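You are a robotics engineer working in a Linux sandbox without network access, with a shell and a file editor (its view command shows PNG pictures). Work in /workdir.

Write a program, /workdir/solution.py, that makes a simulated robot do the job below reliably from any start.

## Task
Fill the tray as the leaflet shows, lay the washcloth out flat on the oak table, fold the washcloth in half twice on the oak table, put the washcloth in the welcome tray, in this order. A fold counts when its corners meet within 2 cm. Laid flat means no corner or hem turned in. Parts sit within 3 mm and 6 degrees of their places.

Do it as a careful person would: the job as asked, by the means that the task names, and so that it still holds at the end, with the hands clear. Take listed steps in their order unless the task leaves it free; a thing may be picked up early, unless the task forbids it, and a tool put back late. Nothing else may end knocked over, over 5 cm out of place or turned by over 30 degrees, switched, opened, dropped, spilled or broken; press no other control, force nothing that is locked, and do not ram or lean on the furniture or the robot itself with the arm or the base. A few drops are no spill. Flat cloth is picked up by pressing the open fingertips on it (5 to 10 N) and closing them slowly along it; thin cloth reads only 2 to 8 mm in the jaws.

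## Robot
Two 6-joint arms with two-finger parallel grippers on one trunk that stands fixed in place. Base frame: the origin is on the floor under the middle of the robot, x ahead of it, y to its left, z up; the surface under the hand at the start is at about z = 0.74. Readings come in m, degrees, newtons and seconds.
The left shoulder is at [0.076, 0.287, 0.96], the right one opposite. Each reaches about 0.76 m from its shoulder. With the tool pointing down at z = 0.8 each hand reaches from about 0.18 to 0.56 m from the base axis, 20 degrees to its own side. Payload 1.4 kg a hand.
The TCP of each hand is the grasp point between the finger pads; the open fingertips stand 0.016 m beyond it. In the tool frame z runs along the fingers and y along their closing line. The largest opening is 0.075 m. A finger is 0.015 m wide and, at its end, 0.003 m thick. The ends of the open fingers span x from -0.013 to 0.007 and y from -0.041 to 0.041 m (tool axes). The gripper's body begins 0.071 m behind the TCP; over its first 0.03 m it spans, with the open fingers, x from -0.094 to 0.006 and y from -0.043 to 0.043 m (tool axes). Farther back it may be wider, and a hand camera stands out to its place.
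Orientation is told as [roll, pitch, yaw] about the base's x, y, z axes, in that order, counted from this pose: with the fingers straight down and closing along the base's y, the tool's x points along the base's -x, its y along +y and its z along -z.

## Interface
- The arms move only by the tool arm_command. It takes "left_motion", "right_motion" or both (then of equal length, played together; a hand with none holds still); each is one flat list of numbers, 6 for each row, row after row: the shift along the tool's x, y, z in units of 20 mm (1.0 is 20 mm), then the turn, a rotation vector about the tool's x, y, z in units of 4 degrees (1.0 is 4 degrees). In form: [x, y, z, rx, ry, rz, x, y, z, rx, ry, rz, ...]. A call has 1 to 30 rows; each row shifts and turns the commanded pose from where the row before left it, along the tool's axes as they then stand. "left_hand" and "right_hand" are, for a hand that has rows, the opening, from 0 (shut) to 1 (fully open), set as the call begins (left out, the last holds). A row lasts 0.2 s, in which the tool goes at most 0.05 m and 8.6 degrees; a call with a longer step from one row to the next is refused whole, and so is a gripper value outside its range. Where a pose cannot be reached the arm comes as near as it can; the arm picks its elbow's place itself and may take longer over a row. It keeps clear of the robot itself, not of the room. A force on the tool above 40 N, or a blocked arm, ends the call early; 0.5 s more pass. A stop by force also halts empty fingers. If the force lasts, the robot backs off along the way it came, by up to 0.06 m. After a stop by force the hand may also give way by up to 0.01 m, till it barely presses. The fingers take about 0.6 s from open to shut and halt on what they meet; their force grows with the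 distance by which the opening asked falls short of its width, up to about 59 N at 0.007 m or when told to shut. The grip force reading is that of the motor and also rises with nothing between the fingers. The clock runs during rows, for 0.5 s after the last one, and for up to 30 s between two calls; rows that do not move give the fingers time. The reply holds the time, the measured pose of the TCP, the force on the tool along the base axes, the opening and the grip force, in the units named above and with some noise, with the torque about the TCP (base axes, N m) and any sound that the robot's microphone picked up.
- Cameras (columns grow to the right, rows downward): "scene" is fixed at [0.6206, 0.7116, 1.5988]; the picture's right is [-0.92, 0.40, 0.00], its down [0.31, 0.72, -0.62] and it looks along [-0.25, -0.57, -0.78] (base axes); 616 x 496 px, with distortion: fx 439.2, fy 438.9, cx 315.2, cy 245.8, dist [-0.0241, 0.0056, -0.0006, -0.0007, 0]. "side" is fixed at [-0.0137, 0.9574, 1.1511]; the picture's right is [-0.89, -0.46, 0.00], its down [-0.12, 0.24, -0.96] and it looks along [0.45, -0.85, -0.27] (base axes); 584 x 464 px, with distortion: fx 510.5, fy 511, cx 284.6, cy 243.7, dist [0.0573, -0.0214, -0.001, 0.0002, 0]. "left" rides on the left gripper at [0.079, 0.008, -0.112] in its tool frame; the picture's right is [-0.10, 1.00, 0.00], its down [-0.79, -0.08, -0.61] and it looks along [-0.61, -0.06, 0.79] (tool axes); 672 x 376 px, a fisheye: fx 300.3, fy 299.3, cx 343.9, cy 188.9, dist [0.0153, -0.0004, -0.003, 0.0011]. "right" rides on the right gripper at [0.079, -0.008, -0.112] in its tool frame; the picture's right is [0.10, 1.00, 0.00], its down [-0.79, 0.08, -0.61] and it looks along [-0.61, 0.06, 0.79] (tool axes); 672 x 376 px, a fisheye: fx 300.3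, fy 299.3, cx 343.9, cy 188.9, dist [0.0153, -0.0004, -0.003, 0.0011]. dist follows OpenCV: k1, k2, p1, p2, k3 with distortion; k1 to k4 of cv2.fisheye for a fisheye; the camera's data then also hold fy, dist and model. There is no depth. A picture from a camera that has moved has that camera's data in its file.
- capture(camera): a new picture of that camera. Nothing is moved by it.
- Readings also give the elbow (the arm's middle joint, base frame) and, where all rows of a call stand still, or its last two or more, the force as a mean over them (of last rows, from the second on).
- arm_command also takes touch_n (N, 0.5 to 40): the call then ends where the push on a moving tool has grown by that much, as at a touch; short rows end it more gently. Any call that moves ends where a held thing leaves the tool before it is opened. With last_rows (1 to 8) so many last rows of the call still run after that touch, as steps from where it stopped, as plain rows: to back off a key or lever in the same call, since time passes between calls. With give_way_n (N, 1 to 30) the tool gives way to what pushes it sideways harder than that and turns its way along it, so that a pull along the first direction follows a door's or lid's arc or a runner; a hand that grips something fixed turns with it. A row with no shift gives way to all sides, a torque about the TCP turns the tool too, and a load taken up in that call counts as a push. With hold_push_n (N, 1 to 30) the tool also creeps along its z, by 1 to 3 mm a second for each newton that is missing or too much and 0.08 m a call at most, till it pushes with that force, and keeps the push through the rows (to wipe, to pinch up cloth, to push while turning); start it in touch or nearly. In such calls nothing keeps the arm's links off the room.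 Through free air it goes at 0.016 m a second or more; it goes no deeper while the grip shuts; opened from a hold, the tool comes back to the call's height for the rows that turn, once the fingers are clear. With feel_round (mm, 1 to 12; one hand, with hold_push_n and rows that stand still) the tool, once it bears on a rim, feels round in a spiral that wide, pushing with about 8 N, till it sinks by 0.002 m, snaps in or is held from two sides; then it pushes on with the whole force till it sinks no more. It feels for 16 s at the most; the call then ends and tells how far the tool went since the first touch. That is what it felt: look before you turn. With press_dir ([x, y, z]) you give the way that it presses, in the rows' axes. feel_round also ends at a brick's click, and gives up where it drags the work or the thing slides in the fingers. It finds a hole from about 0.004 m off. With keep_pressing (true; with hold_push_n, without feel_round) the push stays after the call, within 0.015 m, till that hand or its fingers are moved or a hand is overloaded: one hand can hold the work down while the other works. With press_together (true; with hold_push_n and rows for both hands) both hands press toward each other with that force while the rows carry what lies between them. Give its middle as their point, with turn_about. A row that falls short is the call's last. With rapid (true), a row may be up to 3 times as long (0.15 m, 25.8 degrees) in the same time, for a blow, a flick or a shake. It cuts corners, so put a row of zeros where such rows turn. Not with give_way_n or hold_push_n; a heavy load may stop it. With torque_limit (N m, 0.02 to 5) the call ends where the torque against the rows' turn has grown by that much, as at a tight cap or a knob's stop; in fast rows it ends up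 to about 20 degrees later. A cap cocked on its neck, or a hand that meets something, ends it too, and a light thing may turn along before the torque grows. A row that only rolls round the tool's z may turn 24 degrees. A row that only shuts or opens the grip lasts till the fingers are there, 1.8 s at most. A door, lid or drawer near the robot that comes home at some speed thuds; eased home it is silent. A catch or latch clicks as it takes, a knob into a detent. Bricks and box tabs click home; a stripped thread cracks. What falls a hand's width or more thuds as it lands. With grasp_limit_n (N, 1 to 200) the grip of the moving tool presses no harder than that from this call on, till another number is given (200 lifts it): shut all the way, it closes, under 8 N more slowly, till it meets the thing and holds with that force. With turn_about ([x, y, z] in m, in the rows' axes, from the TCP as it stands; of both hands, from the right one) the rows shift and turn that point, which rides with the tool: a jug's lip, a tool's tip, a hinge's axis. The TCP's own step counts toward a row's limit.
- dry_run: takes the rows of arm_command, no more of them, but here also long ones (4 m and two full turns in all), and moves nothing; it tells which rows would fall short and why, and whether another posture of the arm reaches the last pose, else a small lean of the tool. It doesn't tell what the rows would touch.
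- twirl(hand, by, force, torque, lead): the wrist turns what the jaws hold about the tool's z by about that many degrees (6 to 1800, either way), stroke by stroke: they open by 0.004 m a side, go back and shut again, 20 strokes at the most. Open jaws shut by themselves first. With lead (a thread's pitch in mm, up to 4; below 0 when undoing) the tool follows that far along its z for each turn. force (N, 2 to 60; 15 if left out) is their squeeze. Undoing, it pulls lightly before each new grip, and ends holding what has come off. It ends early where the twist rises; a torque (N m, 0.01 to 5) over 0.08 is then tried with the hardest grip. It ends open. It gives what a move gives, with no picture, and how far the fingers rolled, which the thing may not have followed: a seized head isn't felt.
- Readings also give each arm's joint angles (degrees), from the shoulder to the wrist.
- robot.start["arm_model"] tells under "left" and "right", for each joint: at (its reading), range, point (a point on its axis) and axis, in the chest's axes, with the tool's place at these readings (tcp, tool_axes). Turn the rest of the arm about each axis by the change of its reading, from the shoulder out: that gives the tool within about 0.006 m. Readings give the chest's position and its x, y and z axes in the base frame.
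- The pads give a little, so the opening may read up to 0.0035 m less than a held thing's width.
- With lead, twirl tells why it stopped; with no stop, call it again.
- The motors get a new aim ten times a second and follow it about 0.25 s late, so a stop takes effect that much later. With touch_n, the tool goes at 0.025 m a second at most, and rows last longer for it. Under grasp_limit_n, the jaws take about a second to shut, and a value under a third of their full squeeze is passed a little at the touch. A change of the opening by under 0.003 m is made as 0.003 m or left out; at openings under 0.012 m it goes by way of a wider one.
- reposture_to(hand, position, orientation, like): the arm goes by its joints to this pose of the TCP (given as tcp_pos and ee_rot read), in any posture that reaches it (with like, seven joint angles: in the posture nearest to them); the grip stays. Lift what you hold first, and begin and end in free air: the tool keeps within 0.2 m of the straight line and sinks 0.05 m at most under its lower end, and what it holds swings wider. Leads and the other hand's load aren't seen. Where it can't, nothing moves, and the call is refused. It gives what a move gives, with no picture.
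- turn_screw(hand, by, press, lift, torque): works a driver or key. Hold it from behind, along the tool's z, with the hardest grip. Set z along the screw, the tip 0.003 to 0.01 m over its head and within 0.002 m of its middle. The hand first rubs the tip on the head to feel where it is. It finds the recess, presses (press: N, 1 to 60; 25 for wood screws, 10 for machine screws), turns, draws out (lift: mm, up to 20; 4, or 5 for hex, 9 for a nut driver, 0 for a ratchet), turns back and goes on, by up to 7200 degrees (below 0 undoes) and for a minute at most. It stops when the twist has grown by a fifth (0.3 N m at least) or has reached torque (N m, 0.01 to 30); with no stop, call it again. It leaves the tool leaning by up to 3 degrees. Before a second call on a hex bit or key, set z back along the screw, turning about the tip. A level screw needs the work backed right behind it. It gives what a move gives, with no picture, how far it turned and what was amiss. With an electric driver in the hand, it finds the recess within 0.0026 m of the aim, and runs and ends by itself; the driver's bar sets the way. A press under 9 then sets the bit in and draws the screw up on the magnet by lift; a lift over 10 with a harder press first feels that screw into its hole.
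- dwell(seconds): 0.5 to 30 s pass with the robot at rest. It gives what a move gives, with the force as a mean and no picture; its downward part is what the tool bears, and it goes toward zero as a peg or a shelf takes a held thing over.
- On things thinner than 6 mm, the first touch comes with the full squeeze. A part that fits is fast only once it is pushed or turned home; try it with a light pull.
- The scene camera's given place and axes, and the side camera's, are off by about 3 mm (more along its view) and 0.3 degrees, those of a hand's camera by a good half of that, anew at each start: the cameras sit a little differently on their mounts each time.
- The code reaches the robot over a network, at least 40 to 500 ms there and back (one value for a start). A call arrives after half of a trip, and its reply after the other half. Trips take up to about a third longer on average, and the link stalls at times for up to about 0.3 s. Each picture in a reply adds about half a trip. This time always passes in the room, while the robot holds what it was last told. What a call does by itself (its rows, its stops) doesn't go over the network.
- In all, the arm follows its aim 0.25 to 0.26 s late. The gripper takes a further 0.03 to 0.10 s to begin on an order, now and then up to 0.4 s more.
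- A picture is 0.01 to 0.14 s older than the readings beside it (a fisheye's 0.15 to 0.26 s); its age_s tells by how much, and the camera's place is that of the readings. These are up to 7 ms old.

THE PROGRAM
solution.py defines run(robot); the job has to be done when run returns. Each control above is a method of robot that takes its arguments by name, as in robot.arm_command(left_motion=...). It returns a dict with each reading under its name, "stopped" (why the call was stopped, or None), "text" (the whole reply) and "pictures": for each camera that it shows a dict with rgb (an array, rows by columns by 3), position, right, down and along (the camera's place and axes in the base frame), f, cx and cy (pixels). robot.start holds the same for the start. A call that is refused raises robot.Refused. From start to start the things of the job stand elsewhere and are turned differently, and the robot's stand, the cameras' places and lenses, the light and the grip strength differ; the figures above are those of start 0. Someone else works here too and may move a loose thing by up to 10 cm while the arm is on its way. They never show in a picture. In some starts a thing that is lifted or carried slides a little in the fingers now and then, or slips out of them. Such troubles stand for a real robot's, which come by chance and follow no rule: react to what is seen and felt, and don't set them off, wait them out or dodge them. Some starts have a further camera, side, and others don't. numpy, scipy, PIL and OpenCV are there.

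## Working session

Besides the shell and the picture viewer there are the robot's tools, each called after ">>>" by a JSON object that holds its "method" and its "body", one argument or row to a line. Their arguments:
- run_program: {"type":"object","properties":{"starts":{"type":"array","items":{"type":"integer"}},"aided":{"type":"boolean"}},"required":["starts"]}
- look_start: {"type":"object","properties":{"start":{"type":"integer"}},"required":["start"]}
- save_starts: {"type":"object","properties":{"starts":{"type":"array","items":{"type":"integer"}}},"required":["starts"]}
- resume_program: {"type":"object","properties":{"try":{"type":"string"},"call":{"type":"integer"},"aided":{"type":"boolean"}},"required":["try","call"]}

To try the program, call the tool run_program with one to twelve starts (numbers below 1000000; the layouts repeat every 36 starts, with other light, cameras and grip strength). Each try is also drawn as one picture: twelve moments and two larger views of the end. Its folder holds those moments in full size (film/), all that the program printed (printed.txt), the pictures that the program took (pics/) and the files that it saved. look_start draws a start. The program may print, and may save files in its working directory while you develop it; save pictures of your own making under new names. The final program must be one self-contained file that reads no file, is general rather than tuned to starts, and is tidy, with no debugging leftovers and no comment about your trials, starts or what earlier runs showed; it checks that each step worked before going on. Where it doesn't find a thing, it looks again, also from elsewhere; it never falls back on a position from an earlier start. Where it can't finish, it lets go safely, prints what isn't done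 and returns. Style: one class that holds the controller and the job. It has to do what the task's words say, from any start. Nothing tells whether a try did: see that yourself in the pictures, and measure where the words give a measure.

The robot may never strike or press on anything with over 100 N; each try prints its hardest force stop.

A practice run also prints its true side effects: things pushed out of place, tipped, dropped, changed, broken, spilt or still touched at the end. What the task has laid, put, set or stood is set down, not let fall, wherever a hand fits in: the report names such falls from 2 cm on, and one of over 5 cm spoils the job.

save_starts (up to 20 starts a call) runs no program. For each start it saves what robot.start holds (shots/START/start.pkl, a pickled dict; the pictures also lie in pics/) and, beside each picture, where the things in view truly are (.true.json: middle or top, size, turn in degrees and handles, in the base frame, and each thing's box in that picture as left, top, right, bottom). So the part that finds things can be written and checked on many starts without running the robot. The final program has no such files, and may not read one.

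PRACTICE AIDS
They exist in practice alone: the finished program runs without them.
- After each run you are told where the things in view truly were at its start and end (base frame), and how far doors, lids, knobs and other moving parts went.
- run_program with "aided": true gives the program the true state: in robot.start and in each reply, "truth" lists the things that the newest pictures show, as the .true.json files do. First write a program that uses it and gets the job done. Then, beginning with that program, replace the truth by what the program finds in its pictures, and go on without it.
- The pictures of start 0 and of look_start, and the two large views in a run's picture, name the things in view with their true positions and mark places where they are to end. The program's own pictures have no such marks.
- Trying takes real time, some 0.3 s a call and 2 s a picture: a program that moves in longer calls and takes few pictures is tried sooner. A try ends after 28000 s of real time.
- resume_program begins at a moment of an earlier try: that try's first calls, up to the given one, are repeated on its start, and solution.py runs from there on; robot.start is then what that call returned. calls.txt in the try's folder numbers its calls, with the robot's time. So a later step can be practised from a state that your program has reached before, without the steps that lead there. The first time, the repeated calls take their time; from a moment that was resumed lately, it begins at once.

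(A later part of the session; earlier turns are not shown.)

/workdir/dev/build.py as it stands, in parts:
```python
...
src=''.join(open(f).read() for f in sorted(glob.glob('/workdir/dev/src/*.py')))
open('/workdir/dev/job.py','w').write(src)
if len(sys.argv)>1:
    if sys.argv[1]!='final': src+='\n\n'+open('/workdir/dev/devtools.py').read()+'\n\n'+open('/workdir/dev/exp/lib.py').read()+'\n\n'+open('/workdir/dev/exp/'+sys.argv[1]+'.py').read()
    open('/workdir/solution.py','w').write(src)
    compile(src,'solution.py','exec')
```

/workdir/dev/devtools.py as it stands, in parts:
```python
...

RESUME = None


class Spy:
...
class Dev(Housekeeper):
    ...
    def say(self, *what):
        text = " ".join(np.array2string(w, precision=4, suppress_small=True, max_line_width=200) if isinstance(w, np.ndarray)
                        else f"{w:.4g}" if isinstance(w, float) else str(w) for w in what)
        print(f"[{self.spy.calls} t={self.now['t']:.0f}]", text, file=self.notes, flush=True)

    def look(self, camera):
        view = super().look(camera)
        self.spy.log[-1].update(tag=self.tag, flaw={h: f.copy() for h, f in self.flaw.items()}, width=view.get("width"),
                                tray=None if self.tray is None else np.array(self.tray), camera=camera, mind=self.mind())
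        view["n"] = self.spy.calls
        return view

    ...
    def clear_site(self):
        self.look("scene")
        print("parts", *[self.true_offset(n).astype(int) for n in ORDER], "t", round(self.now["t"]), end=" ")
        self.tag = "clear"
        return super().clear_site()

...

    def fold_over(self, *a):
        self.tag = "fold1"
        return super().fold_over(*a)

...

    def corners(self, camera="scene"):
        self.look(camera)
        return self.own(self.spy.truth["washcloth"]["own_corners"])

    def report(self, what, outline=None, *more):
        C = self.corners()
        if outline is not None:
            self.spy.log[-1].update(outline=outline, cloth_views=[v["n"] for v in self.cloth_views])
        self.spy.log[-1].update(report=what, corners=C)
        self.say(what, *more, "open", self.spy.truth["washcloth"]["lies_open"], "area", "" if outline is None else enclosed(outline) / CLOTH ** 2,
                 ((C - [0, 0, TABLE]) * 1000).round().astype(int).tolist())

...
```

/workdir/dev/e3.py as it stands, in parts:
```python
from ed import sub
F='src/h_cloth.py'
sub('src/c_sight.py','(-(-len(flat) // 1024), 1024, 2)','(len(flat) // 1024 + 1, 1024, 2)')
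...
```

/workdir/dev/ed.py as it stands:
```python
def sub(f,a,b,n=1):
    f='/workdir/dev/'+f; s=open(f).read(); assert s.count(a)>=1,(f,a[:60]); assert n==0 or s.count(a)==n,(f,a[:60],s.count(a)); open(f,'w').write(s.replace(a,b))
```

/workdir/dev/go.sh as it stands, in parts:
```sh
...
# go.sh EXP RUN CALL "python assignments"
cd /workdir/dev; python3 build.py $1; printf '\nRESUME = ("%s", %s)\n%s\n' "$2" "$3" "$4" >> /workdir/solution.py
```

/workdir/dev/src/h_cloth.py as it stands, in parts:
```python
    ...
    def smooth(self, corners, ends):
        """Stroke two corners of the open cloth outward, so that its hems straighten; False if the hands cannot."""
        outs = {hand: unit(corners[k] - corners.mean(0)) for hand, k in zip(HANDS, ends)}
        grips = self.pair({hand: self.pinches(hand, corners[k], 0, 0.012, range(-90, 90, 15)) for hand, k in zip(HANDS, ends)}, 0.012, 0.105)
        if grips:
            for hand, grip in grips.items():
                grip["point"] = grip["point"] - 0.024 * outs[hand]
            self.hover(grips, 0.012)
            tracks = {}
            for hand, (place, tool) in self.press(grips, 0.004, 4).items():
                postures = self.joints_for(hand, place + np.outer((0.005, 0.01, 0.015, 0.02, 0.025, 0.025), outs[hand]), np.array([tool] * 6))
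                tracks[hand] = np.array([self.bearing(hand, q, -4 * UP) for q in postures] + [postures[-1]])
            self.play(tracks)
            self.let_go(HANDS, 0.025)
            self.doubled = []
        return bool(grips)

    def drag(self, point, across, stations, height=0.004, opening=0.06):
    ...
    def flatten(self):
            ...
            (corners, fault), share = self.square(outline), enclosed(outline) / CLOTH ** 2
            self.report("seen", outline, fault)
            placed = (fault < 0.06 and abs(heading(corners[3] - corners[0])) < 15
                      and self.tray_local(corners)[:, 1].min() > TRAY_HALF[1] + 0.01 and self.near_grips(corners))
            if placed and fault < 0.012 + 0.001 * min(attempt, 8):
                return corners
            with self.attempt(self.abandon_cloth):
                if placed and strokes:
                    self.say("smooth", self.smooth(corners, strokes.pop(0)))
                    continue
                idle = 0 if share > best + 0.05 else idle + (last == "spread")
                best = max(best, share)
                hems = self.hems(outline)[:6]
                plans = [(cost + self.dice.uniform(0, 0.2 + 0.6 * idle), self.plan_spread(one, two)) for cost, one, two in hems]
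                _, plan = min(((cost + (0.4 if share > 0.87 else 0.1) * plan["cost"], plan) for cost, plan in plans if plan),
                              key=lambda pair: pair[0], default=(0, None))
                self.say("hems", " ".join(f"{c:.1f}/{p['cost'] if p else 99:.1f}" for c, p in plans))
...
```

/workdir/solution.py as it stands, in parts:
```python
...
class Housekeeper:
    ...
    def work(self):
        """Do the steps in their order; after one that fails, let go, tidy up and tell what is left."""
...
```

```bash
cd /workdir/dev; cat src/c_sight.py
```

```text
    # ------------------------------------------------------------------ cameras

    @staticmethod
    def given_axes(picture):
        return Rotation.from_matrix(np.array([picture["right"], picture["down"], picture["along"]]).T).as_matrix()

    def camera_pose(self, hand, place, axes):
        offset, facing_axes = self.mount[hand]
        return place + axes @ offset, axes @ facing_axes

    def view_of(self, camera, picture):
        """A picture with its camera's true pose and a mask of the pixels that show the room."""
        view = dict(picture, camera=camera, place=np.array(picture["position"]), axes=self.given_axes(picture))
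        view["free"] = np.ones(picture["rgb"].shape[:2], bool)
        if camera in HANDS:
            offset, facing_axes = self.mount[camera]
            tool_axes = view["axes"] @ facing_axes.T
            view["q"] = self.solve(camera, view["place"] - tool_axes @ offset, tool_axes)
            view["tool"] = self.true_pose(camera, view["q"])
            view["place"], view["axes"] = self.camera_pose(camera, *view["tool"])
            view["free"] = self.free_pixels(camera, view.setdefault("width", self.width(camera)))
        return view

    def look(self, camera):
        return self.view_of(camera, self.robot.capture(camera=camera)["pictures"][camera])

    def free_pixels(self, hand, width):
        """Pixels of a hand's camera that lie inside its lens circle and beside its gripper."""
        lens = self.robot.start["pictures"][hand]
        view = dict(lens, place=self.mount[hand][0], axes=self.mount[hand][1])
        free = np.zeros(lens["rgb"].shape[:2], np.uint8)
        cv2.circle(free, (int(lens["cx"]), int(lens["cy"])), 322, 1, -1)
        blade = np.array([[0.007, 0.004, 0.014], [0.009, 0.008, -0.02], [0.010, 0.026, -0.06], [0.010, 0.029, -0.072],
                          [-0.07, 0.02, -0.072], [-0.07, 0, -0.07], [-0.02, 0, 0], [-0.007, 0, 0.016], [0.005, 0, 0.017]])
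        for side in (-1, 1):
            outline = self.project(view, (blade + [0, width / 2, 0]) * [1, side, 1])
            cv2.fillPoly(free, [np.round(outline).astype(np.int32)], 0)
        cv2.rectangle(free, (150, 272), (550, free.shape[0]), 0, -1)
        return cv2.erode(free, np.ones((9, 9), np.uint8)) > 0

    @staticmethod
    def project(view, points):
        """Pixels of points in the room."""
        local = (np.asarray(points, float) - view["place"]) @ view["axes"]
        x, y, z, k = local[..., 0], local[..., 1], local[..., 2], view["dist"]
        if view["model"] == "fisheye":
            r = np.hypot(x, y) + 1e-12
            angle = np.arctan2(r, z)
            a2 = angle * angle
            scale = angle * (1 + a2 * (k[0] + a2 * (k[1] + a2 * (k[2] + a2 * k[3])))) / r
            x, y = x * scale, y * scale
        else:
            x, y = x / np.maximum(z, 1e-3), y / np.maximum(z, 1e-3)
            r2 = np.minimum(x * x + y * y, 2)
            scale = 1 + r2 * (k[0] + r2 * (k[1] + r2 * k[4]))
            x, y = (x * scale + 2 * k[2] * x * y + k[3] * (r2 + 2 * x * x),
                    y * scale + k[2] * (r2 + 2 * y * y) + 2 * k[3] * x * y)
        return np.stack([view["f"] * x + view["cx"], view["fy"] * y + view["cy"]], -1)

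    @staticmethod
    def rays(view, pixels):
        """Unit directions in the room of pixels."""
        flat = np.asarray(pixels, float).reshape(-1, 1, 2)
        lens = np.array([[view["f"], 0, view["cx"]], [0, view["fy"], view["cy"]], [0, 0, 1]])
        undo = cv2.fisheye.undistortPoints if view["model"] == "fisheye" else cv2.undistortPoints
        plane = undo(flat, lens, np.array(view["dist"], float))[:, 0]
        return (unit(np.c_[plane, np.ones(len(plane))]) @ view["axes"].T).reshape(np.shape(pixels)[:-1] + (3,))

    def on_level(self, view, pixels, z):
        """Points at height z that pixels show."""
        rays = self.rays(view, pixels)
        return view["place"] + rays * ((z - view["place"][2]) / np.minimum(rays[..., 2:], -1e-3))

    @staticmethod
    def sample(image, pixels):
        """Interpolated values of an image at pixels of any shape; zero outside it."""
        shape = pixels.shape[:-1]
        flat = pixels.reshape(-1, 2).astype(np.float32)
        grid = np.resize(flat, (len(flat) // 1024 + 1, 1024, 2))
        values = cv2.remap(image.astype(np.float32, copy=False), grid, None, cv2.INTER_LINEAR)
        return values.reshape((-1,) + image.shape[2:])[:len(flat)].reshape(shape + image.shape[2:])

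    @staticmethod
    def clear(view, pixels):
        """Which of these pixels show the room."""
        limit = np.array(view["free"].shape[::-1]) - 1
        column, row = np.moveaxis(np.clip(np.round(pixels), 0, limit).astype(int), -1, 0)
        return view["free"][row, column] & ((pixels >= 0) & (pixels <= limit)).all(-1)

    @staticmethod
    def level_grid(low, high, z, cell):
        """Points of a level raster; the first index runs along x, the second along y."""
        x, y = np.meshgrid(np.arange(low[0], high[0], cell), np.arange(low[1], high[1], cell), indexing="ij")
        return np.stack([x, y, np.full_like(x, z)], -1)

    def tints(self, view):
        """Per pixel: redness, blueness and brightness, as logarithms relative to the oak."""
        if "tints" not in view:
            log = np.log(cv2.GaussianBlur(view["rgb"].astype(np.float32), (0, 0), 0.7) + 6)
            tints = np.dstack([log[..., 0] - log[..., 1], log[..., 2] - log[..., 1], log[..., 1]])
            pixels = self.project(view, self.level_grid((0.25, -0.45), (0.7, 0.6), TABLE, 0.01))
            found = self.sample(tints, pixels)[self.clear(view, pixels)]
            oak = found[(abs(found[:, 0] - 0.17) < 0.17) & (abs(found[:, 1] + 0.32) < 0.2) & (found[:, 2] > 4)]
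            known = self.oak.setdefault(view["camera"], [])
            if len(oak) > 100:
                known.append(np.median(oak[oak[:, 2] >= np.percentile(oak[:, 2], 40)], 0))
            view["tints"] = tints - np.median(known or [(0.17, -0.3, 5.2)], 0).astype(np.float32)
        return view["tints"]

    # ------------------------------------------------------------------ the tray, and the arms' flaws

    def tray_points(self, local, tray=None):
        """Points of the tray's frame in the room."""
        x, y, yaw = self.tray if tray is None else tray
        return np.asarray(local, float) @ turn([0, 0, yaw]).T + [x, y, TABLE]

    def tray_local(self, points):
        """Points of the room in the tray's frame."""
        return (points - self.tray_points([0, 0, 0])) @ turn([0, 0, self.tray[2]])

    @staticmethod
    def tray_edges():
        """Points on the edges of the tray's top, their directions off the top, and which are its outline."""
        points, normals, outer = [], [], []
        for (middle, half_x, half_y), sign, step in (((0, 0.1497, 0.1046), 1, 0.006), (BAY, -1, 0.006), (RECESS, -1, 0.004)):
            for nx, ny in ((1, 0), (-1, 0), (0, 1), (0, -1)):
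                run = half_y if nx else half_x
                for t in np.linspace(0.004 - run, run - 0.004, int(2 * run / step)):
                    points.append([middle + nx * half_x + abs(ny) * t, ny * half_y + abs(nx) * t, TRAY_TOP])
                    normals.append([sign * nx, sign * ny, 0])
                    outer.append(sign > 0)
        for y, out in itertools.product(HOLE_Y, toward(np.arange(24) * 15.0)):
            points.append(HOLE_R * out + [HOLE_X, y, TRAY_TOP])
            normals.append(-out)
            outer.append(False)
        return np.array(points), np.array(normals, float), np.array(outer)

    @staticmethod
    def slopes(view, blur):
        """Gradients of brightness and of redness, relative to the local level."""
        image = cv2.GaussianBlur(view["rgb"].astype(np.float32), (0, 0), blur)
        level = cv2.GaussianBlur(image, (0, 0), 6) + 8
        slope = np.stack([cv2.Sobel(image, cv2.CV_32F, 1, 0), cv2.Sobel(image, cv2.CV_32F, 0, 1)], -2) / (8 * level[..., None, :])
        return [slope @ np.float32(mix) * view["free"][..., None] for mix in ([0.4, 0.45, 0.15], [1.3, -1.7, -0.1])]

    def edge_pixels(self, view, points, normals, tangents):
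        """Pixels of edge points and the unit normals of those edges in the picture."""
        pixels = self.project(view, points)
        along = self.project(view, points + 1e-3 * tangents) - pixels
        across = unit(along[:, ::-1] * [1, -1])
        off = self.project(view, points + 1e-3 * normals) - pixels
        return pixels, across * np.sign((off * across).sum(1))[:, None]

    @staticmethod
    def peaks(response, offsets):
        """Offset and strength of the best ridge in each column; strength 0 where it lies at an end."""
        best = (response * np.exp(-0.5 * (offsets[:, None] / offsets[-1]) ** 2)).argmax(0)
        height = response[best, np.arange(response.shape[1])]
        weight = np.clip(response - 0.6 * height, 0, None) * (abs(offsets[:, None] - offsets[best]) <= 1.5)
        inside = (best > 0) & (best < len(offsets) - 1)
        return (weight * offsets[:, None]).sum(0) / (weight.sum(0) + 1e-9), height * inside

    def fit_to_tray(self, view, search=0.0, leeway=(0.015, 0.1)):
        """The camera pose under which the tray's edges match the picture, or None.

        search is how many degrees to hunt around first; leeway is the trust in the given pose (m, rad).
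        """
        local, normals, outer = self.tray_edges()
        points, normals = self.tray_points(local), normals @ turn([0, 0, self.tray[2]]).T
        tangents = np.cross(normals, UP)
        against_table = outer & (((view["place"] - points) * normals).sum(1) < 0.01)
        hidden = self.gap(points + np.arange(0.004, 0.12, 0.008)[:, None, None] * unit(view["place"] - points)).min(0) < 0
        fit = dict(view)

        def response(slopes, pixels, across):
            bright, red = (-(self.sample(slope, pixels) * across).sum(-1) for slope in slopes)
            return np.where(against_table, red, bright)

        if search:
            slopes, best = self.slopes(view, 2.0), -np.inf
            angles = np.radians(np.arange(-search, search + 0.1, 0.5))
            for roll in np.radians(np.arange(-(search // 3), search // 3 + 1) * 2):
                trial = dict(view, axes=view["axes"] @ turn([0, 0, roll]))
                pixels, across = self.edge_pixels(trial, points, normals, tangents)
                du, dv = ((self.project(dict(trial, axes=trial["axes"] @ turn(d)), points) - pixels) / 0.01
                          for d in ([0.01, 0, 0], [0, 0.01, 0]))
                shifted = pixels + angles[:, None, None, None] * du + angles[:, None, None] * dv
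                score = np.tanh(response(slopes, shifted, across) / 0.05).sum(-1)
                if score.max() > best:
                    i, j = np.unravel_index(score.argmax(), score.shape)
                    best, fit["axes"] = score.max(), trial["axes"] @ turn([angles[i], angles[j], 0])
        slopes = self.slopes(view, 0.8)
        prior = np.diag(np.repeat(leeway, 3) ** -2.0)
        for reach in (7, 5, 4, 3, 2.5, 2, 2):
            pixels, across = self.edge_pixels(fit, points, normals, tangents)
            offsets = np.arange(-reach, reach + 0.01, 0.25)
            miss, strength = self.peaks(response(slopes, pixels + offsets[:, None, None] * across, across), offsets)
            seen = self.clear(view, pixels) & ~hidden
            usable = seen & (strength > 0.025)
            effect = np.stack([((self.project(dict(fit, place=fit["place"] + d[:3], axes=turn(d[3:]) @ fit["axes"]), points)
                                 - pixels) * across).sum(1) / 1e-4 for d in np.eye(6) * 1e-4], 1)
            drift = np.r_[fit["place"] - view["place"], twist(fit["axes"] @ view["axes"].T)]
            weight = usable * 2.0
            for _ in range(6):
                information = effect.T @ (effect * weight[:, None])
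                change = np.linalg.solve(information + prior, effect.T @ (weight * miss) - prior @ drift)
                rest = miss - effect @ change
                weight = 2 * usable / (1 + (4 * rest / reach) ** 2)
            fit["place"], fit["axes"] = fit["place"] + change[:3], turn(change[3:]) @ fit["axes"]
        fit["information"], fit["matched"], fit["seen"] = information, (usable & (abs(rest) < 1)).sum(), seen.sum()
        return fit if fit["matched"] > max(55, 0.48 * fit["seen"]) else None

    def spot_tray(self, *views):
        """Rough x, y and yaw of the tray from its colour against the oak, or None."""
        cell = 0.005
        grid = self.level_grid((0.1, -0.65), (0.85, 0.35), TABLE + TRAY_TOP, cell)
        votes, seen = np.zeros((2,) + grid.shape[:2])
        for view in views:
            pixels = self.project(view, grid)
            red, blue, bright = np.moveaxis(self.sample(self.tints(view), pixels), -1, 0)
            teak = (red > 0.16) & (red < 0.62) & (blue < -0.03) & (bright > -1.7)
            oak = (abs(red) < 0.1) & (abs(blue) < 0.15) & (bright > -0.6)
            votes += self.clear(view, pixels) * (1.0 * teak - oak)
            seen += self.clear(view, pixels) & (teak | oak)
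        x, y = np.meshgrid(np.arange(-44, 45) * cell, np.arange(-44, 45) * cell, indexing="ij")
        best = (0.4, None)
        for yaw in np.radians(np.arange(-30, 31, 3)):
            beyond = np.maximum(abs(x * np.cos(yaw) + y * np.sin(yaw)) - TRAY_HALF[0], abs(y * np.cos(yaw) - x * np.sin(yaw)) - TRAY_HALF[1])
            inside, ring = beyond < 0, (beyond > 0.005) & (beyond < 0.035)
            score = cv2.filter2D(votes / np.maximum(seen, 1), -1, inside / inside.sum() - 0.5 * ring / ring.sum(), borderType=cv2.BORDER_CONSTANT)
            if score.max() > best[0]:
                best = score.max(), np.r_[grid.reshape(-1, 3)[score.argmax(), :2], yaw]
        return best[1]

    def learn_from(self, view, search=0.0):
        """Fit a hand's picture to the tray and keep it for the calibration."""
        fit = self.fit_to_tray(view, search)
        if fit is not None:
            spread = 4 * np.linalg.inv(fit["information"] + np.eye(6)) + np.diag([0.0005] * 3 + [0.0012] * 3) ** 2
            frame = turn([0, 0, self.tray[2]])
            self.sightings.append(dict(
                hand=view["camera"], q=view["q"], place=frame.T @ (fit["place"] - self.tray_points([0, 0, 0])),
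                axes=frame.T @ fit["axes"], weight=np.linalg.cholesky(np.linalg.inv(spread)).T))
        return fit

    def calibrate(self):
        """The flaws of both arms and the tray's pose that best explain all sightings of the tray."""
        count = len(FLAW_MEAN)
        groups = {hand: {key: np.array([s[key] for s in self.sightings if s["hand"] == hand])
                         for key in ("q", "place", "axes", "weight")} for hand in HANDS}

        def residuals(x):
            parts = [x[3:]]
            for k, (hand, group) in enumerate(groups.items()):
                if len(group["q"]):
                    flaw = FLAW_MEAN + FLAW_SPREAD * x[3 + k * count:3 + (k + 1) * count]
                    place, axes = self.camera_pose(hand, *self.true_pose(hand, group["q"], flaw))
                    seen_axes = turn([0, 0, x[2]]) @ group["axes"]
                    miss = np.c_[self.tray_points(group["place"], x[:3]) - place, twist(seen_axes @ axes.transpose(0, 2, 1))]
                    parts.append((group["weight"] @ miss[..., None]).ravel())
            return np.concatenate(parts)

        start = np.concatenate([self.tray] + [(self.flaw[hand] - FLAW_MEAN) / FLAW_SPREAD for hand in HANDS])
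        scale = np.r_[0.005, 0.005, 0.01, np.ones(2 * count)]
        x = optimize.least_squares(residuals, start, x_scale=scale, loss="soft_l1", f_scale=2.5, max_nfev=12).x
        self.tray = x[:3]
        for k, hand in enumerate(HANDS):
            self.flaw[hand] = FLAW_MEAN + FLAW_SPREAD * x[3 + k * count:3 + (k + 1) * count]
```

```bash
cd /workdir/dev; cat src/f_find.py
```

```text
    # ------------------------------------------------------------------ finding the parts

    def likeness(self, view, name):
        """Per pixel, from 0 to 1: how much it has the colour of a thing."""
        if view.get("sought") != name:
            red, blue, bright = np.moveaxis(self.tints(view), -1, 0)
            off_wood = red + blue
            if name == "yellow flask":
                like = ramp(-off_wood, 0.12, 0.3) * ramp(red, 0.05, 0.15)
            elif name == "pink flask":
                like = ramp(off_wood, 0.18, 0.38) * ramp(red - blue, 0, 0.15) * ramp(blue, -0.25, -0.1)
            elif name == "blue flask":
                like = ramp(blue - red, 0.25, 0.45) * ramp(off_wood, 0.35, 0.25) * ramp(bright, -0.1, -0.4)
            elif name == "soap":
                like = ramp(-off_wood, 0.07, 0.18) * ramp(red, 0.08, 0)
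            elif name == "flower":
                like = ramp(-off_wood, 0.15, 0.35) * ramp(red, -0.05, -0.2)
            elif name == "cloth":
                like = ramp(off_wood, 0.3, 0.5) * ramp(blue - red, 0.05, 0.2) * ramp(blue, 0.25, 0.4)
            elif name == "vase":
                around = cv2.morphologyEx(bright, cv2.MORPH_CLOSE, np.ones((91, 91), np.uint8))
                like = ramp(around - bright, 0.35, 0.7) * ramp(red, 0.25, 0.15) * ramp(abs(off_wood), 0.3, 0.2) * ramp(blue - red, 0.55, 0.4)
            else:
                like = ramp(abs(off_wood), 0.25, 0.15) * ramp(abs(red), 0.3, 0.2)
            view.update(sought=name, likeness=np.float32(like))
        return view["likeness"]

    def pinholes(self, view):
        """Per pixel, from 0 to 1: how much it is a small dark hole in a lighter face."""
        bright = np.ascontiguousarray(self.tints(view)[..., 2])
        lines = [np.ones((1, 15)), np.ones((15, 1)), np.eye(11), np.eye(11)[::-1]]
        around = np.min([cv2.morphologyEx(bright, cv2.MORPH_CLOSE, np.uint8(line)) for line in lines], 0)
        return cv2.dilate(np.float32(ramp(around - bright, 0.15, 0.6)), np.ones((5, 5), np.uint8))

    def mark(self, view, name, place, axes, reach):
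        """A part's mark: its point, the shift in pixels at which a picture shows it, and how it stands out (-inf if out of sight)."""
        height, radius, tint = PARTS[name]["mark"]
        point = place + height * axes[:, 2]
        sight = unit(view["place"] - point)
        if sight @ axes[:, 2] < 0.15 or not self.in_sight(view, point[None])[0]:
            return point, np.zeros(2), -np.inf
        circle = radius * toward(np.arange(12) * 30.0)[:, :2] @ np.linalg.svd([sight if name == "flower" else axes[:, 2]])[2][1:]
        marks = np.linspace(-reach, reach, 2 * int(min(2 * reach, 16)) + 1)
        shifts = np.stack(np.meshgrid(marks, marks), -1).reshape(-1, 1, 2)
        inner, outer = (self.sample(self.tints(view), self.project(view, point + ring) + shifts)
                        for ring in (np.concatenate([0.2 * circle[::3], 0.6 * circle]), 1.5 * circle))
        depth = np.partition(outer[..., tint], 2, axis=1)[:, 2] - inner[..., tint].mean(1)
        if name == "flower":
            depth *= 2 * ramp(np.median(inner[..., 2], 1) - outer[..., 2].max(1), -0.7, -0.45)
        weight = np.clip(depth - 0.6 * depth.max(), 1e-9, None) * (size(shifts[:, 0] - shifts[depth.argmax()]) < 5)
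        return point, weight @ shifts[:, 0] / weight.sum(), depth.max()

    def outline(self, view, name, place, axes):
        """Where a part's tinted surface ends in a picture: points, outward normals and lengths; and its facets."""
        part = PARTS[name]
        points = place + part["mesh"] @ axes.T
        pixels = self.project(view, points)
        after, beside = np.roll(points, -1, 1), np.roll(pixels, -1, 1)
        one, two = beside[1:] - pixels[:-1], pixels[1:] - beside[:-1]
        area = (one[..., 1] * two[..., 0] - one[..., 0] * two[..., 1]) / 2
        shown = np.int8((area > 0) & part["tinted"][:, None])
        rings, sides = np.diff(np.pad(shown, ((1, 1), (0, 0))), axis=0), np.roll(shown, 1, 1) - shown
        middles = np.concatenate([((points + after) / 2)[rings != 0], ((points[:-1] + points[1:]) / 2)[sides != 0]])
        along = np.concatenate([((beside - pixels) * rings[..., None])[rings != 0],
                                ((pixels[1:] - pixels[:-1]) * sides[..., None])[sides != 0]])
        facets = ((points[:-1] + after[1:]) / 2)[shown > 0]
        lengths, areas = size(along), area[shown > 0]
        if part["crown"] is not None and (view["place"] - place) @ axes[:, 2] > part["crown"][0, 2]:
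            cover = np.zeros(view["free"].shape, np.float32)
            cv2.fillConvexPoly(cover, cv2.convexHull(np.int32(self.project(view, place + part["crown"] @ axes.T))), 1)
            lengths = lengths * (1 - self.sample(cover, self.project(view, middles)))
            areas = areas * (1 - self.sample(cover, self.project(view, facets)))
        return middles, unit(along[:, ::-1] * [-1, 1]), lengths * self.in_sight(view, middles), facets, areas * self.in_sight(view, facets)

    def in_sight(self, view, points):
        """Which points are in a picture's free pixels and neither behind the tray nor inside the seated vase."""
        rays = view["place"] - points
        rise = (TABLE + TRAY_TOP - points[:, 2:]) / np.maximum(rays[:, 2:], 1e-3)
        local = self.tray_local(points + rise * rays)
        over_tray = (abs(local[:, :2]) < TRAY_HALF).all(1) & ~(abs(local[:, :2] - (BAY[0], 0)) < BAY[1:]).all(1)
        hidden = over_tray & (rise[:, 0] > 0)
        if "vase" in self.seated:
            within = points - self.seat("vase")[0]
            hidden |= (size(within[:, :2]) < 0.012) & (within[:, 2] < VASE_HEIGHT - 0.0005)
        return self.clear(view, self.project(view, points)) & ~hidden

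    def steps(self, view, name, pixels, normals, reach):
        """How far along the normals a part's edge lies from these pixels, and how clear it is."""
        if "smooth" not in view:
            view["smooth"] = cv2.GaussianBlur(view["rgb"].astype(np.float32), (0, 0), 0.7)
        offsets = np.linspace(-reach, reach, 25)
        half = max(0.75, reach / 6)
        inner, outer = (pixels + (offsets + shift)[:, None, None] * normals for shift in (-half, half))
        colours = [self.sample(view["smooth"], side) for side in (inner, outer)]
        response = size(colours[0] - colours[1]) / (size(colours[0] + colours[1]).mean(0) / 2 + 20)
        mix = PARTS[name]["mix"]
        if mix is not None:
            fall = (self.sample(self.tints(view), inner) - self.sample(self.tints(view), outer)) @ np.float32(mix)
            response = np.sqrt(response * np.clip(fall, 0, None))
            if reach > 3:
                response *= 0.2 + 0.8 * self.sample(self.likeness(view, name), inner - 1.5 * normals)
        return self.peaks(response, offsets)

    def evidence(self, view, name, place, axes, reach):
        """Points of a part's outline and mark, directions in the picture, how far off they show, their sizes and clearness."""
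        points, normals, lengths = self.outline(view, name, place, axes)[:3]
        miss = strength = np.zeros(len(points))
        if lengths.sum() > 10:
            miss, strength = self.steps(view, name, self.project(view, points), normals, reach)
        rows = [(points, normals, miss, np.minimum(lengths, 8), ramp(strength, 0.02, 0.08))]
        if PARTS[name]["mark"]:
            point, shift, depth = self.mark(view, name, place, axes, reach)
            if np.isfinite(depth):
                rows.append(([point] * 2, np.eye(2), shift, np.full(2, 6 / size(point - view["place"])), np.full(2, ramp(depth, 0.2, MARKED))))
        return [np.concatenate(column) for column in zip(*rows)]

    def fit_part(self, views, name, place, axes, leeway, reaches=(10, 6, 4, 2.5, 2)):
        """The pose near a guess at which a part's outline matches the pictures, and how well it does (0 to 1).

        leeway holds, as columns, the shifts and turns by which the guess may be off.
        """
        pivot = PARTS[name]["balls"][:, :3].mean(0)
        middle, first, moved = place + axes @ pivot, axes, np.zeros(leeway.shape[1])
        if not views:
            return place, axes, 0.0
        for reach in reaches:
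            rows = []
            for view in views:
                points, normals, miss, lengths, clear = self.evidence(view, name, place, axes, reach)
                shifts = leeway[:3].T[:, None] + np.cross(leeway[3:].T[:, None], points - place - axes @ pivot)
                effect = ((self.project(view, points + 0.01 * shifts) - self.project(view, points)) * normals).sum(-1).T / 0.01
                rows.append((effect, miss, lengths, lengths * clear))
            effect, miss, lengths, weight = (np.concatenate(column) for column in zip(*rows))
            trust = weight
            for _ in range(4):
                change = np.linalg.solve(effect.T @ (effect * trust[:, None] / 8) + np.eye(len(moved)), effect.T @ (trust * miss / 8) - moved)
                rest = miss - effect @ change
                trust = weight / (1 + (3 * rest / reach) ** 2)
            moved += change
            axes = turn(leeway[3:] @ moved) @ first
            place = middle + leeway[:3] @ moved - axes @ pivot
        return place, axes, float(weight @ ramp(abs(rest), 1.6, 0.8) / max(lengths.sum(), 40) * self.resemblance(views, name, place, axes))

    def resemblance(self, views, name, place, axes):
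        """How far the face of a part at a pose looks as it should; the vase mirrors what is round it, so its bore counts too."""
        alike, whole = self.coverage(views, name, place, axes) + (18, 30)
        bores = [self.mark(view, name, place, axes, 2)[2] for view in views if name == "vase"]
        return max(ramp(alike / whole, 0.1, 0.6), 0.7 * ramp(max(bores, default=0), 0.2, 1.4 * MARKED))

    def coverage(self, views, name, place, axes):
        """How many of the pixels that a part would cover have its colour, and how many it would cover."""
        counts = np.zeros(2)
        for view in views:
            facets, areas = self.outline(view, name, place, axes)[3:]
            if len(facets):
                counts += areas @ self.sample(self.likeness(view, name), self.project(view, facets)), areas.sum()
        return counts

    @staticmethod
    def resting(name, axes, shift=0.01, settle=0.0):
        """The leeway of a part that rests on a level face; settle lets it sink, rise and lean."""
        spins = PARTS[name]["square"] or abs(axes[2, 2]) < 0.9
        return np.diag([shift, shift, 0.0007 + settle, 0.005 + 15 * settle, 0.005 + 15 * settle, 0.3 * spins + 1e-6])

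    def floor(self, xy):
        """Height of the table, the tray's top or the bay's floor at a spot."""
        local = self.tray_local(spot(xy, TABLE))
        if (abs(local[:2] - (BAY[0], 0)) < BAY[1:]).all():
            return TABLE + BAY_FLOOR
        return TABLE + TRAY_TOP * (abs(local[:2]) < TRAY_HALF).all()

    @staticmethod
    def attitudes(name, fallen):
        """The axes with which a part may rest."""
        upright = [turn(np.radians(yaw) * UP) for yaw in (range(0, 90 if name == "block" else 180, 22) if PARTS[name]["square"] else [0])]
        if name == "soap":
            return upright + [axes @ turn([np.pi / 2, 0, 0]) for axes in upright * fallen]
        lean = turn([0, np.radians(75 if name == "flower" else 90), 0])
        lies = name == "flower" or fallen and name != "block"
        upright += [turn([np.pi, 0, 0])] * (fallen and name == "flower")
        return upright + [turn(np.radians(yaw) * UP) @ lean for yaw in range(0, 360 * lies, 15 if name == "flower" else 30)]

    def candidates(self, views, name, count=3):
        """Spots on the table at which the pictures agree in showing the colour of a part."""
        cell = 0.005
        heights = {"vase": (0.022, 0.036), "flower": (0.012,), "soap": (0.016,), "block": (0.028,)}.get(name, (0.012, 0.053))
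        grid = self.level_grid((0.15, -0.6), (0.82, 0.42), TABLE, cell)
        votes, seen = np.zeros((2, len(heights)) + grid.shape[:2])
        for view, (k, height) in itertools.product(views, enumerate(heights)):
            pixels = self.project(view, grid + height * UP)
            like = self.pinholes(view) if name == "block" else self.likeness(view, name)
            weight = self.clear(view, pixels) * np.minimum(1, 0.35 / size(grid - view["place"])) ** 2
            found = self.sample(cv2.GaussianBlur(like, (0, 0), 1.5), pixels)
            if name != "block":
                found = ndimage.gaussian_filter(found, 0.8) - ndimage.uniform_filter(found, 17)
            votes[k] += weight * found
            seen[k] += weight
        score = (votes / (seen + 0.15)).mean(0)
        if name == "block":
            score *= (abs(self.tray_local(grid)[..., :2]) > TRAY_HALF).any(-1)
        score *= grid[..., 0] < self.backdrop
        for other in self.things.keys() & {"soap"} - {name}:
            score *= size((grid - self.middle(other))[..., :2]) > 0.03
        spots = []
        for _ in range(count):
            best = grid.reshape(-1, 3)[score.argmax()]
            if score.max() > 0.04:
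                spots.append(best)
            score[size(grid - best) < 0.04] = 0
        return spots

    def open_end(self, views, place, axes):
        """The vase's pose, turned over if the pictures show its bore at the other end, and whether they show the bore."""
        poses = [(place, axes), (place + VASE_HEIGHT * axes[:, 2], axes * [1, -1, -1])]
        depths = [max(self.mark(view, "vase", *pose, 6)[2] for view in views) for pose in poses]
        if max(depths) > MARKED:
            return *poses[np.argmax(depths)], True
        return *poses[int(np.isfinite(depths[0]))], False

    def head_end(self, views, place, axes):
        """The flower's pose, turned end for end if it then accounts for more of the green in the pictures."""
        middle, swing = place + 0.0335 * axes[:, 2], turn(np.pi * (UP if abs(axes[2, 2]) < 0.9 else axes[:, 0]))
        other, leeway = swing @ axes, self.resting("flower", axes)
        poses = [(place, axes)] + [self.fit_part(views, "flower", middle + swing @ (place - middle) + shift * spot(other[:, 2], 0), other, leeway)[:2]
                                   for shift in (-0.015, 0, 0.015)]
        gains = np.array([self.coverage(views, "flower", *pose) @ (2, -1) for pose in poses])
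        return poses[gains.argmax() if gains.max() > gains[0] + 20 else 0]

    def find(self, views, name, fallen=False, clues=()):
        """The best pose of a part in these pictures, at a clue or elsewhere, with its match; None if nothing is like it."""
        part, found = PARTS[name], []
        pivot = part["balls"][:, :3].mean(0)
        for guess in self.candidates(views, name, 6 if name in ("vase", "block") else 3) + [spot(clue, TABLE) for clue in clues]:
            showing = [view for view in views if self.in_sight(view, guess + np.array([[0, 0, 0.03]]))[0]]
            showing = sorted(showing, key=lambda view: size(view["place"] - guess))[:4]
            trials = []
            for axes in self.attitudes(name, fallen) * bool(showing):
                mesh = part["mesh"] @ axes.T
                tinted = mesh[:-1][part["tinted"]].mean((0, 1))
                place = spot(guess - tinted, self.floor(guess) - mesh[..., 2].min())
                trials.append(self.fit_part(showing[:2], name, place, axes, self.resting(name, axes), (14, 8, 4)))
            for place, axes, _ in sorted(trials, key=lambda trial: -trial[2])[:3] * 4:
                spin = turn(self.dice.normal(0, 0.25) * UP)
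                place, axes = place + axes @ pivot - spin @ axes @ pivot + spot(self.dice.normal(0, 0.008, 2), 0), spin @ axes
                trials.append(self.fit_part(showing[:2], name, place, axes, self.resting(name, axes), (14, 8, 4)))
            for place, axes, _ in sorted(trials, key=lambda trial: -trial[2])[:3]:
                place, axes, _ = self.fit_part(showing, name, place, axes, self.resting(name, axes), (6, 4, 2.5, 2))
                if name == "flower":
                    place, axes = self.head_end(showing, place, axes)
                matches = [self.fit_part([view], name, place, axes, self.resting(name, axes) / 5, (4, 2.5, 2))[2] for view in showing]
                match = np.mean(sorted(matches)[-3:])
                if name == "block":
                    match *= 0.3 + 0.7 * ramp(max(self.mark(view, name, place, axes, 4)[2] for view in showing), 0.2, MARKED)
                if name == "vase":
                    place, axes, sure = self.open_end(showing, place, axes)
                    match *= 1 if sure else 0.6 if fallen else 0.3
                found.append((place, axes, match * (0.85 if name == "soap" and abs(axes[2, 2]) < 0.9 else 1)))
        return max(found, key=lambda trial: trial[2], default=None)
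```

```bash
cd /workdir/dev; cat exp/lib.py | head -40; sed -n 200,240p devtools.py; cat acts.py
```

```text
def spread_of(H):
    C = H.corners()[:, :2]
    return (np.sort(size(C[:, None] - C)[np.triu_indices(4, 1)]) * 1000).round().astype(int)

            def __getattr__(self, name):
                return getattr(robot, name)
        keeper = Dev(Shim())
        keeper.now = now
        keeper.restore(*RESUME)
        keeper.spy.calls = RESUME[1]
    else:
        keeper = Dev(robot)
    try:
        experiment(keeper)
    except Exception:
        print("\n".join(l for l in traceback.format_exc().splitlines() if not l.startswith("    "))[-500:])
    finally:
        keeper.dump()
import sys,glob,re,os
for d in sorted(sum([glob.glob(f'/workdir/runs/{a}_*') for a in sys.argv[1].split(',')],[])):
    if not os.path.exists(d+'/notes.txt'): continue
    out=[]; on=False
    for l in open(d+'/notes.txt'):
        w=l.split('] ',1)[-1].split()
        if not w: continue
        if w[0]=='seen': on=True; out.append('%d'%(100*float(w[w.index('area')+1])))
        elif w[0] in('spread',): out.append('S' if w[1]=='-1' else 'R')
        elif w[0] in('tumble','nudge','smooth','uncover'): out.append({'tumble':'T','nudge':'N','smooth':'m','uncover':'U'}[w[0]])
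        elif w[0] in('fold1','fold2'): out.append('|F%s>%s'%(w[0][-1],w[w.index('open')-1]))
        elif w[0]=='TROUBLE' and on: out.append('!')
    print(os.path.basename(d).replace('_start',' '),' '.join(out))
```

```bash
cd /workdir/dev; python3 - <<'E'
from ed import sub
sub('devtools.py','''    def corners(self, camera="scene"):
        self.look(camera)
''','''    def corners(self, camera="scene"):
        if not PASSIVE: self.look(camera)
''')
sub('devtools.py','RESUME = None\n','RESUME = None\nPASSIVE = False\n')
sub('devtools.py','''        self.look("scene")
        print("parts"''','''        if not PASSIVE: self.look("scene")
        print("parts"''')
sub('devtools.py','''    def fold_over(self, *a):''','''    def smooth(self, *a):
        done = super().smooth(*a)
        self.say("smooth", done)
        return done

    def fold_over(self, *a):''')
sub('src/h_cloth.py','''self.say("smooth", self.smooth(corners, strokes.pop(0)))''','''self.smooth(corners, strokes.pop(0))''')
sub('src/h_cloth.py','''        """Stroke two corners of the open cloth outward, so that its hems straighten; False if the hands cannot."""''','''        """Stroke two corners of the open cloth outward, if the hands can, so that its hems straighten."""''')
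sub('src/h_cloth.py','''            self.doubled = []
        return bool(grips)
''','''            self.doubled = []
''')
sub('build.py','''if len(sys.argv)>1:
''','''if len(sys.argv)>1:
    if sys.argv[1]=='final': src=''.join(l for l in src.splitlines(True) if not l.strip().startswith(('self.say(','self.report(','self.spy.','self.cloth_views')))
''')
E
cat > exp/all.py <<'E'
PASSIVE = True


def experiment(H):
    H.work()
E
python3 build.py final && grep -nE "say|report|spy|true_offset|truth" ../solution.py; python3 -m pyflakes ../solution.py 2>&1 | head; wc ../solution.py; cp ../solution.py final_v1.py; python3 build.py all
```

```text
python3.13: No module named pyflakes
  2525  18263 149138 ../solution.py
```

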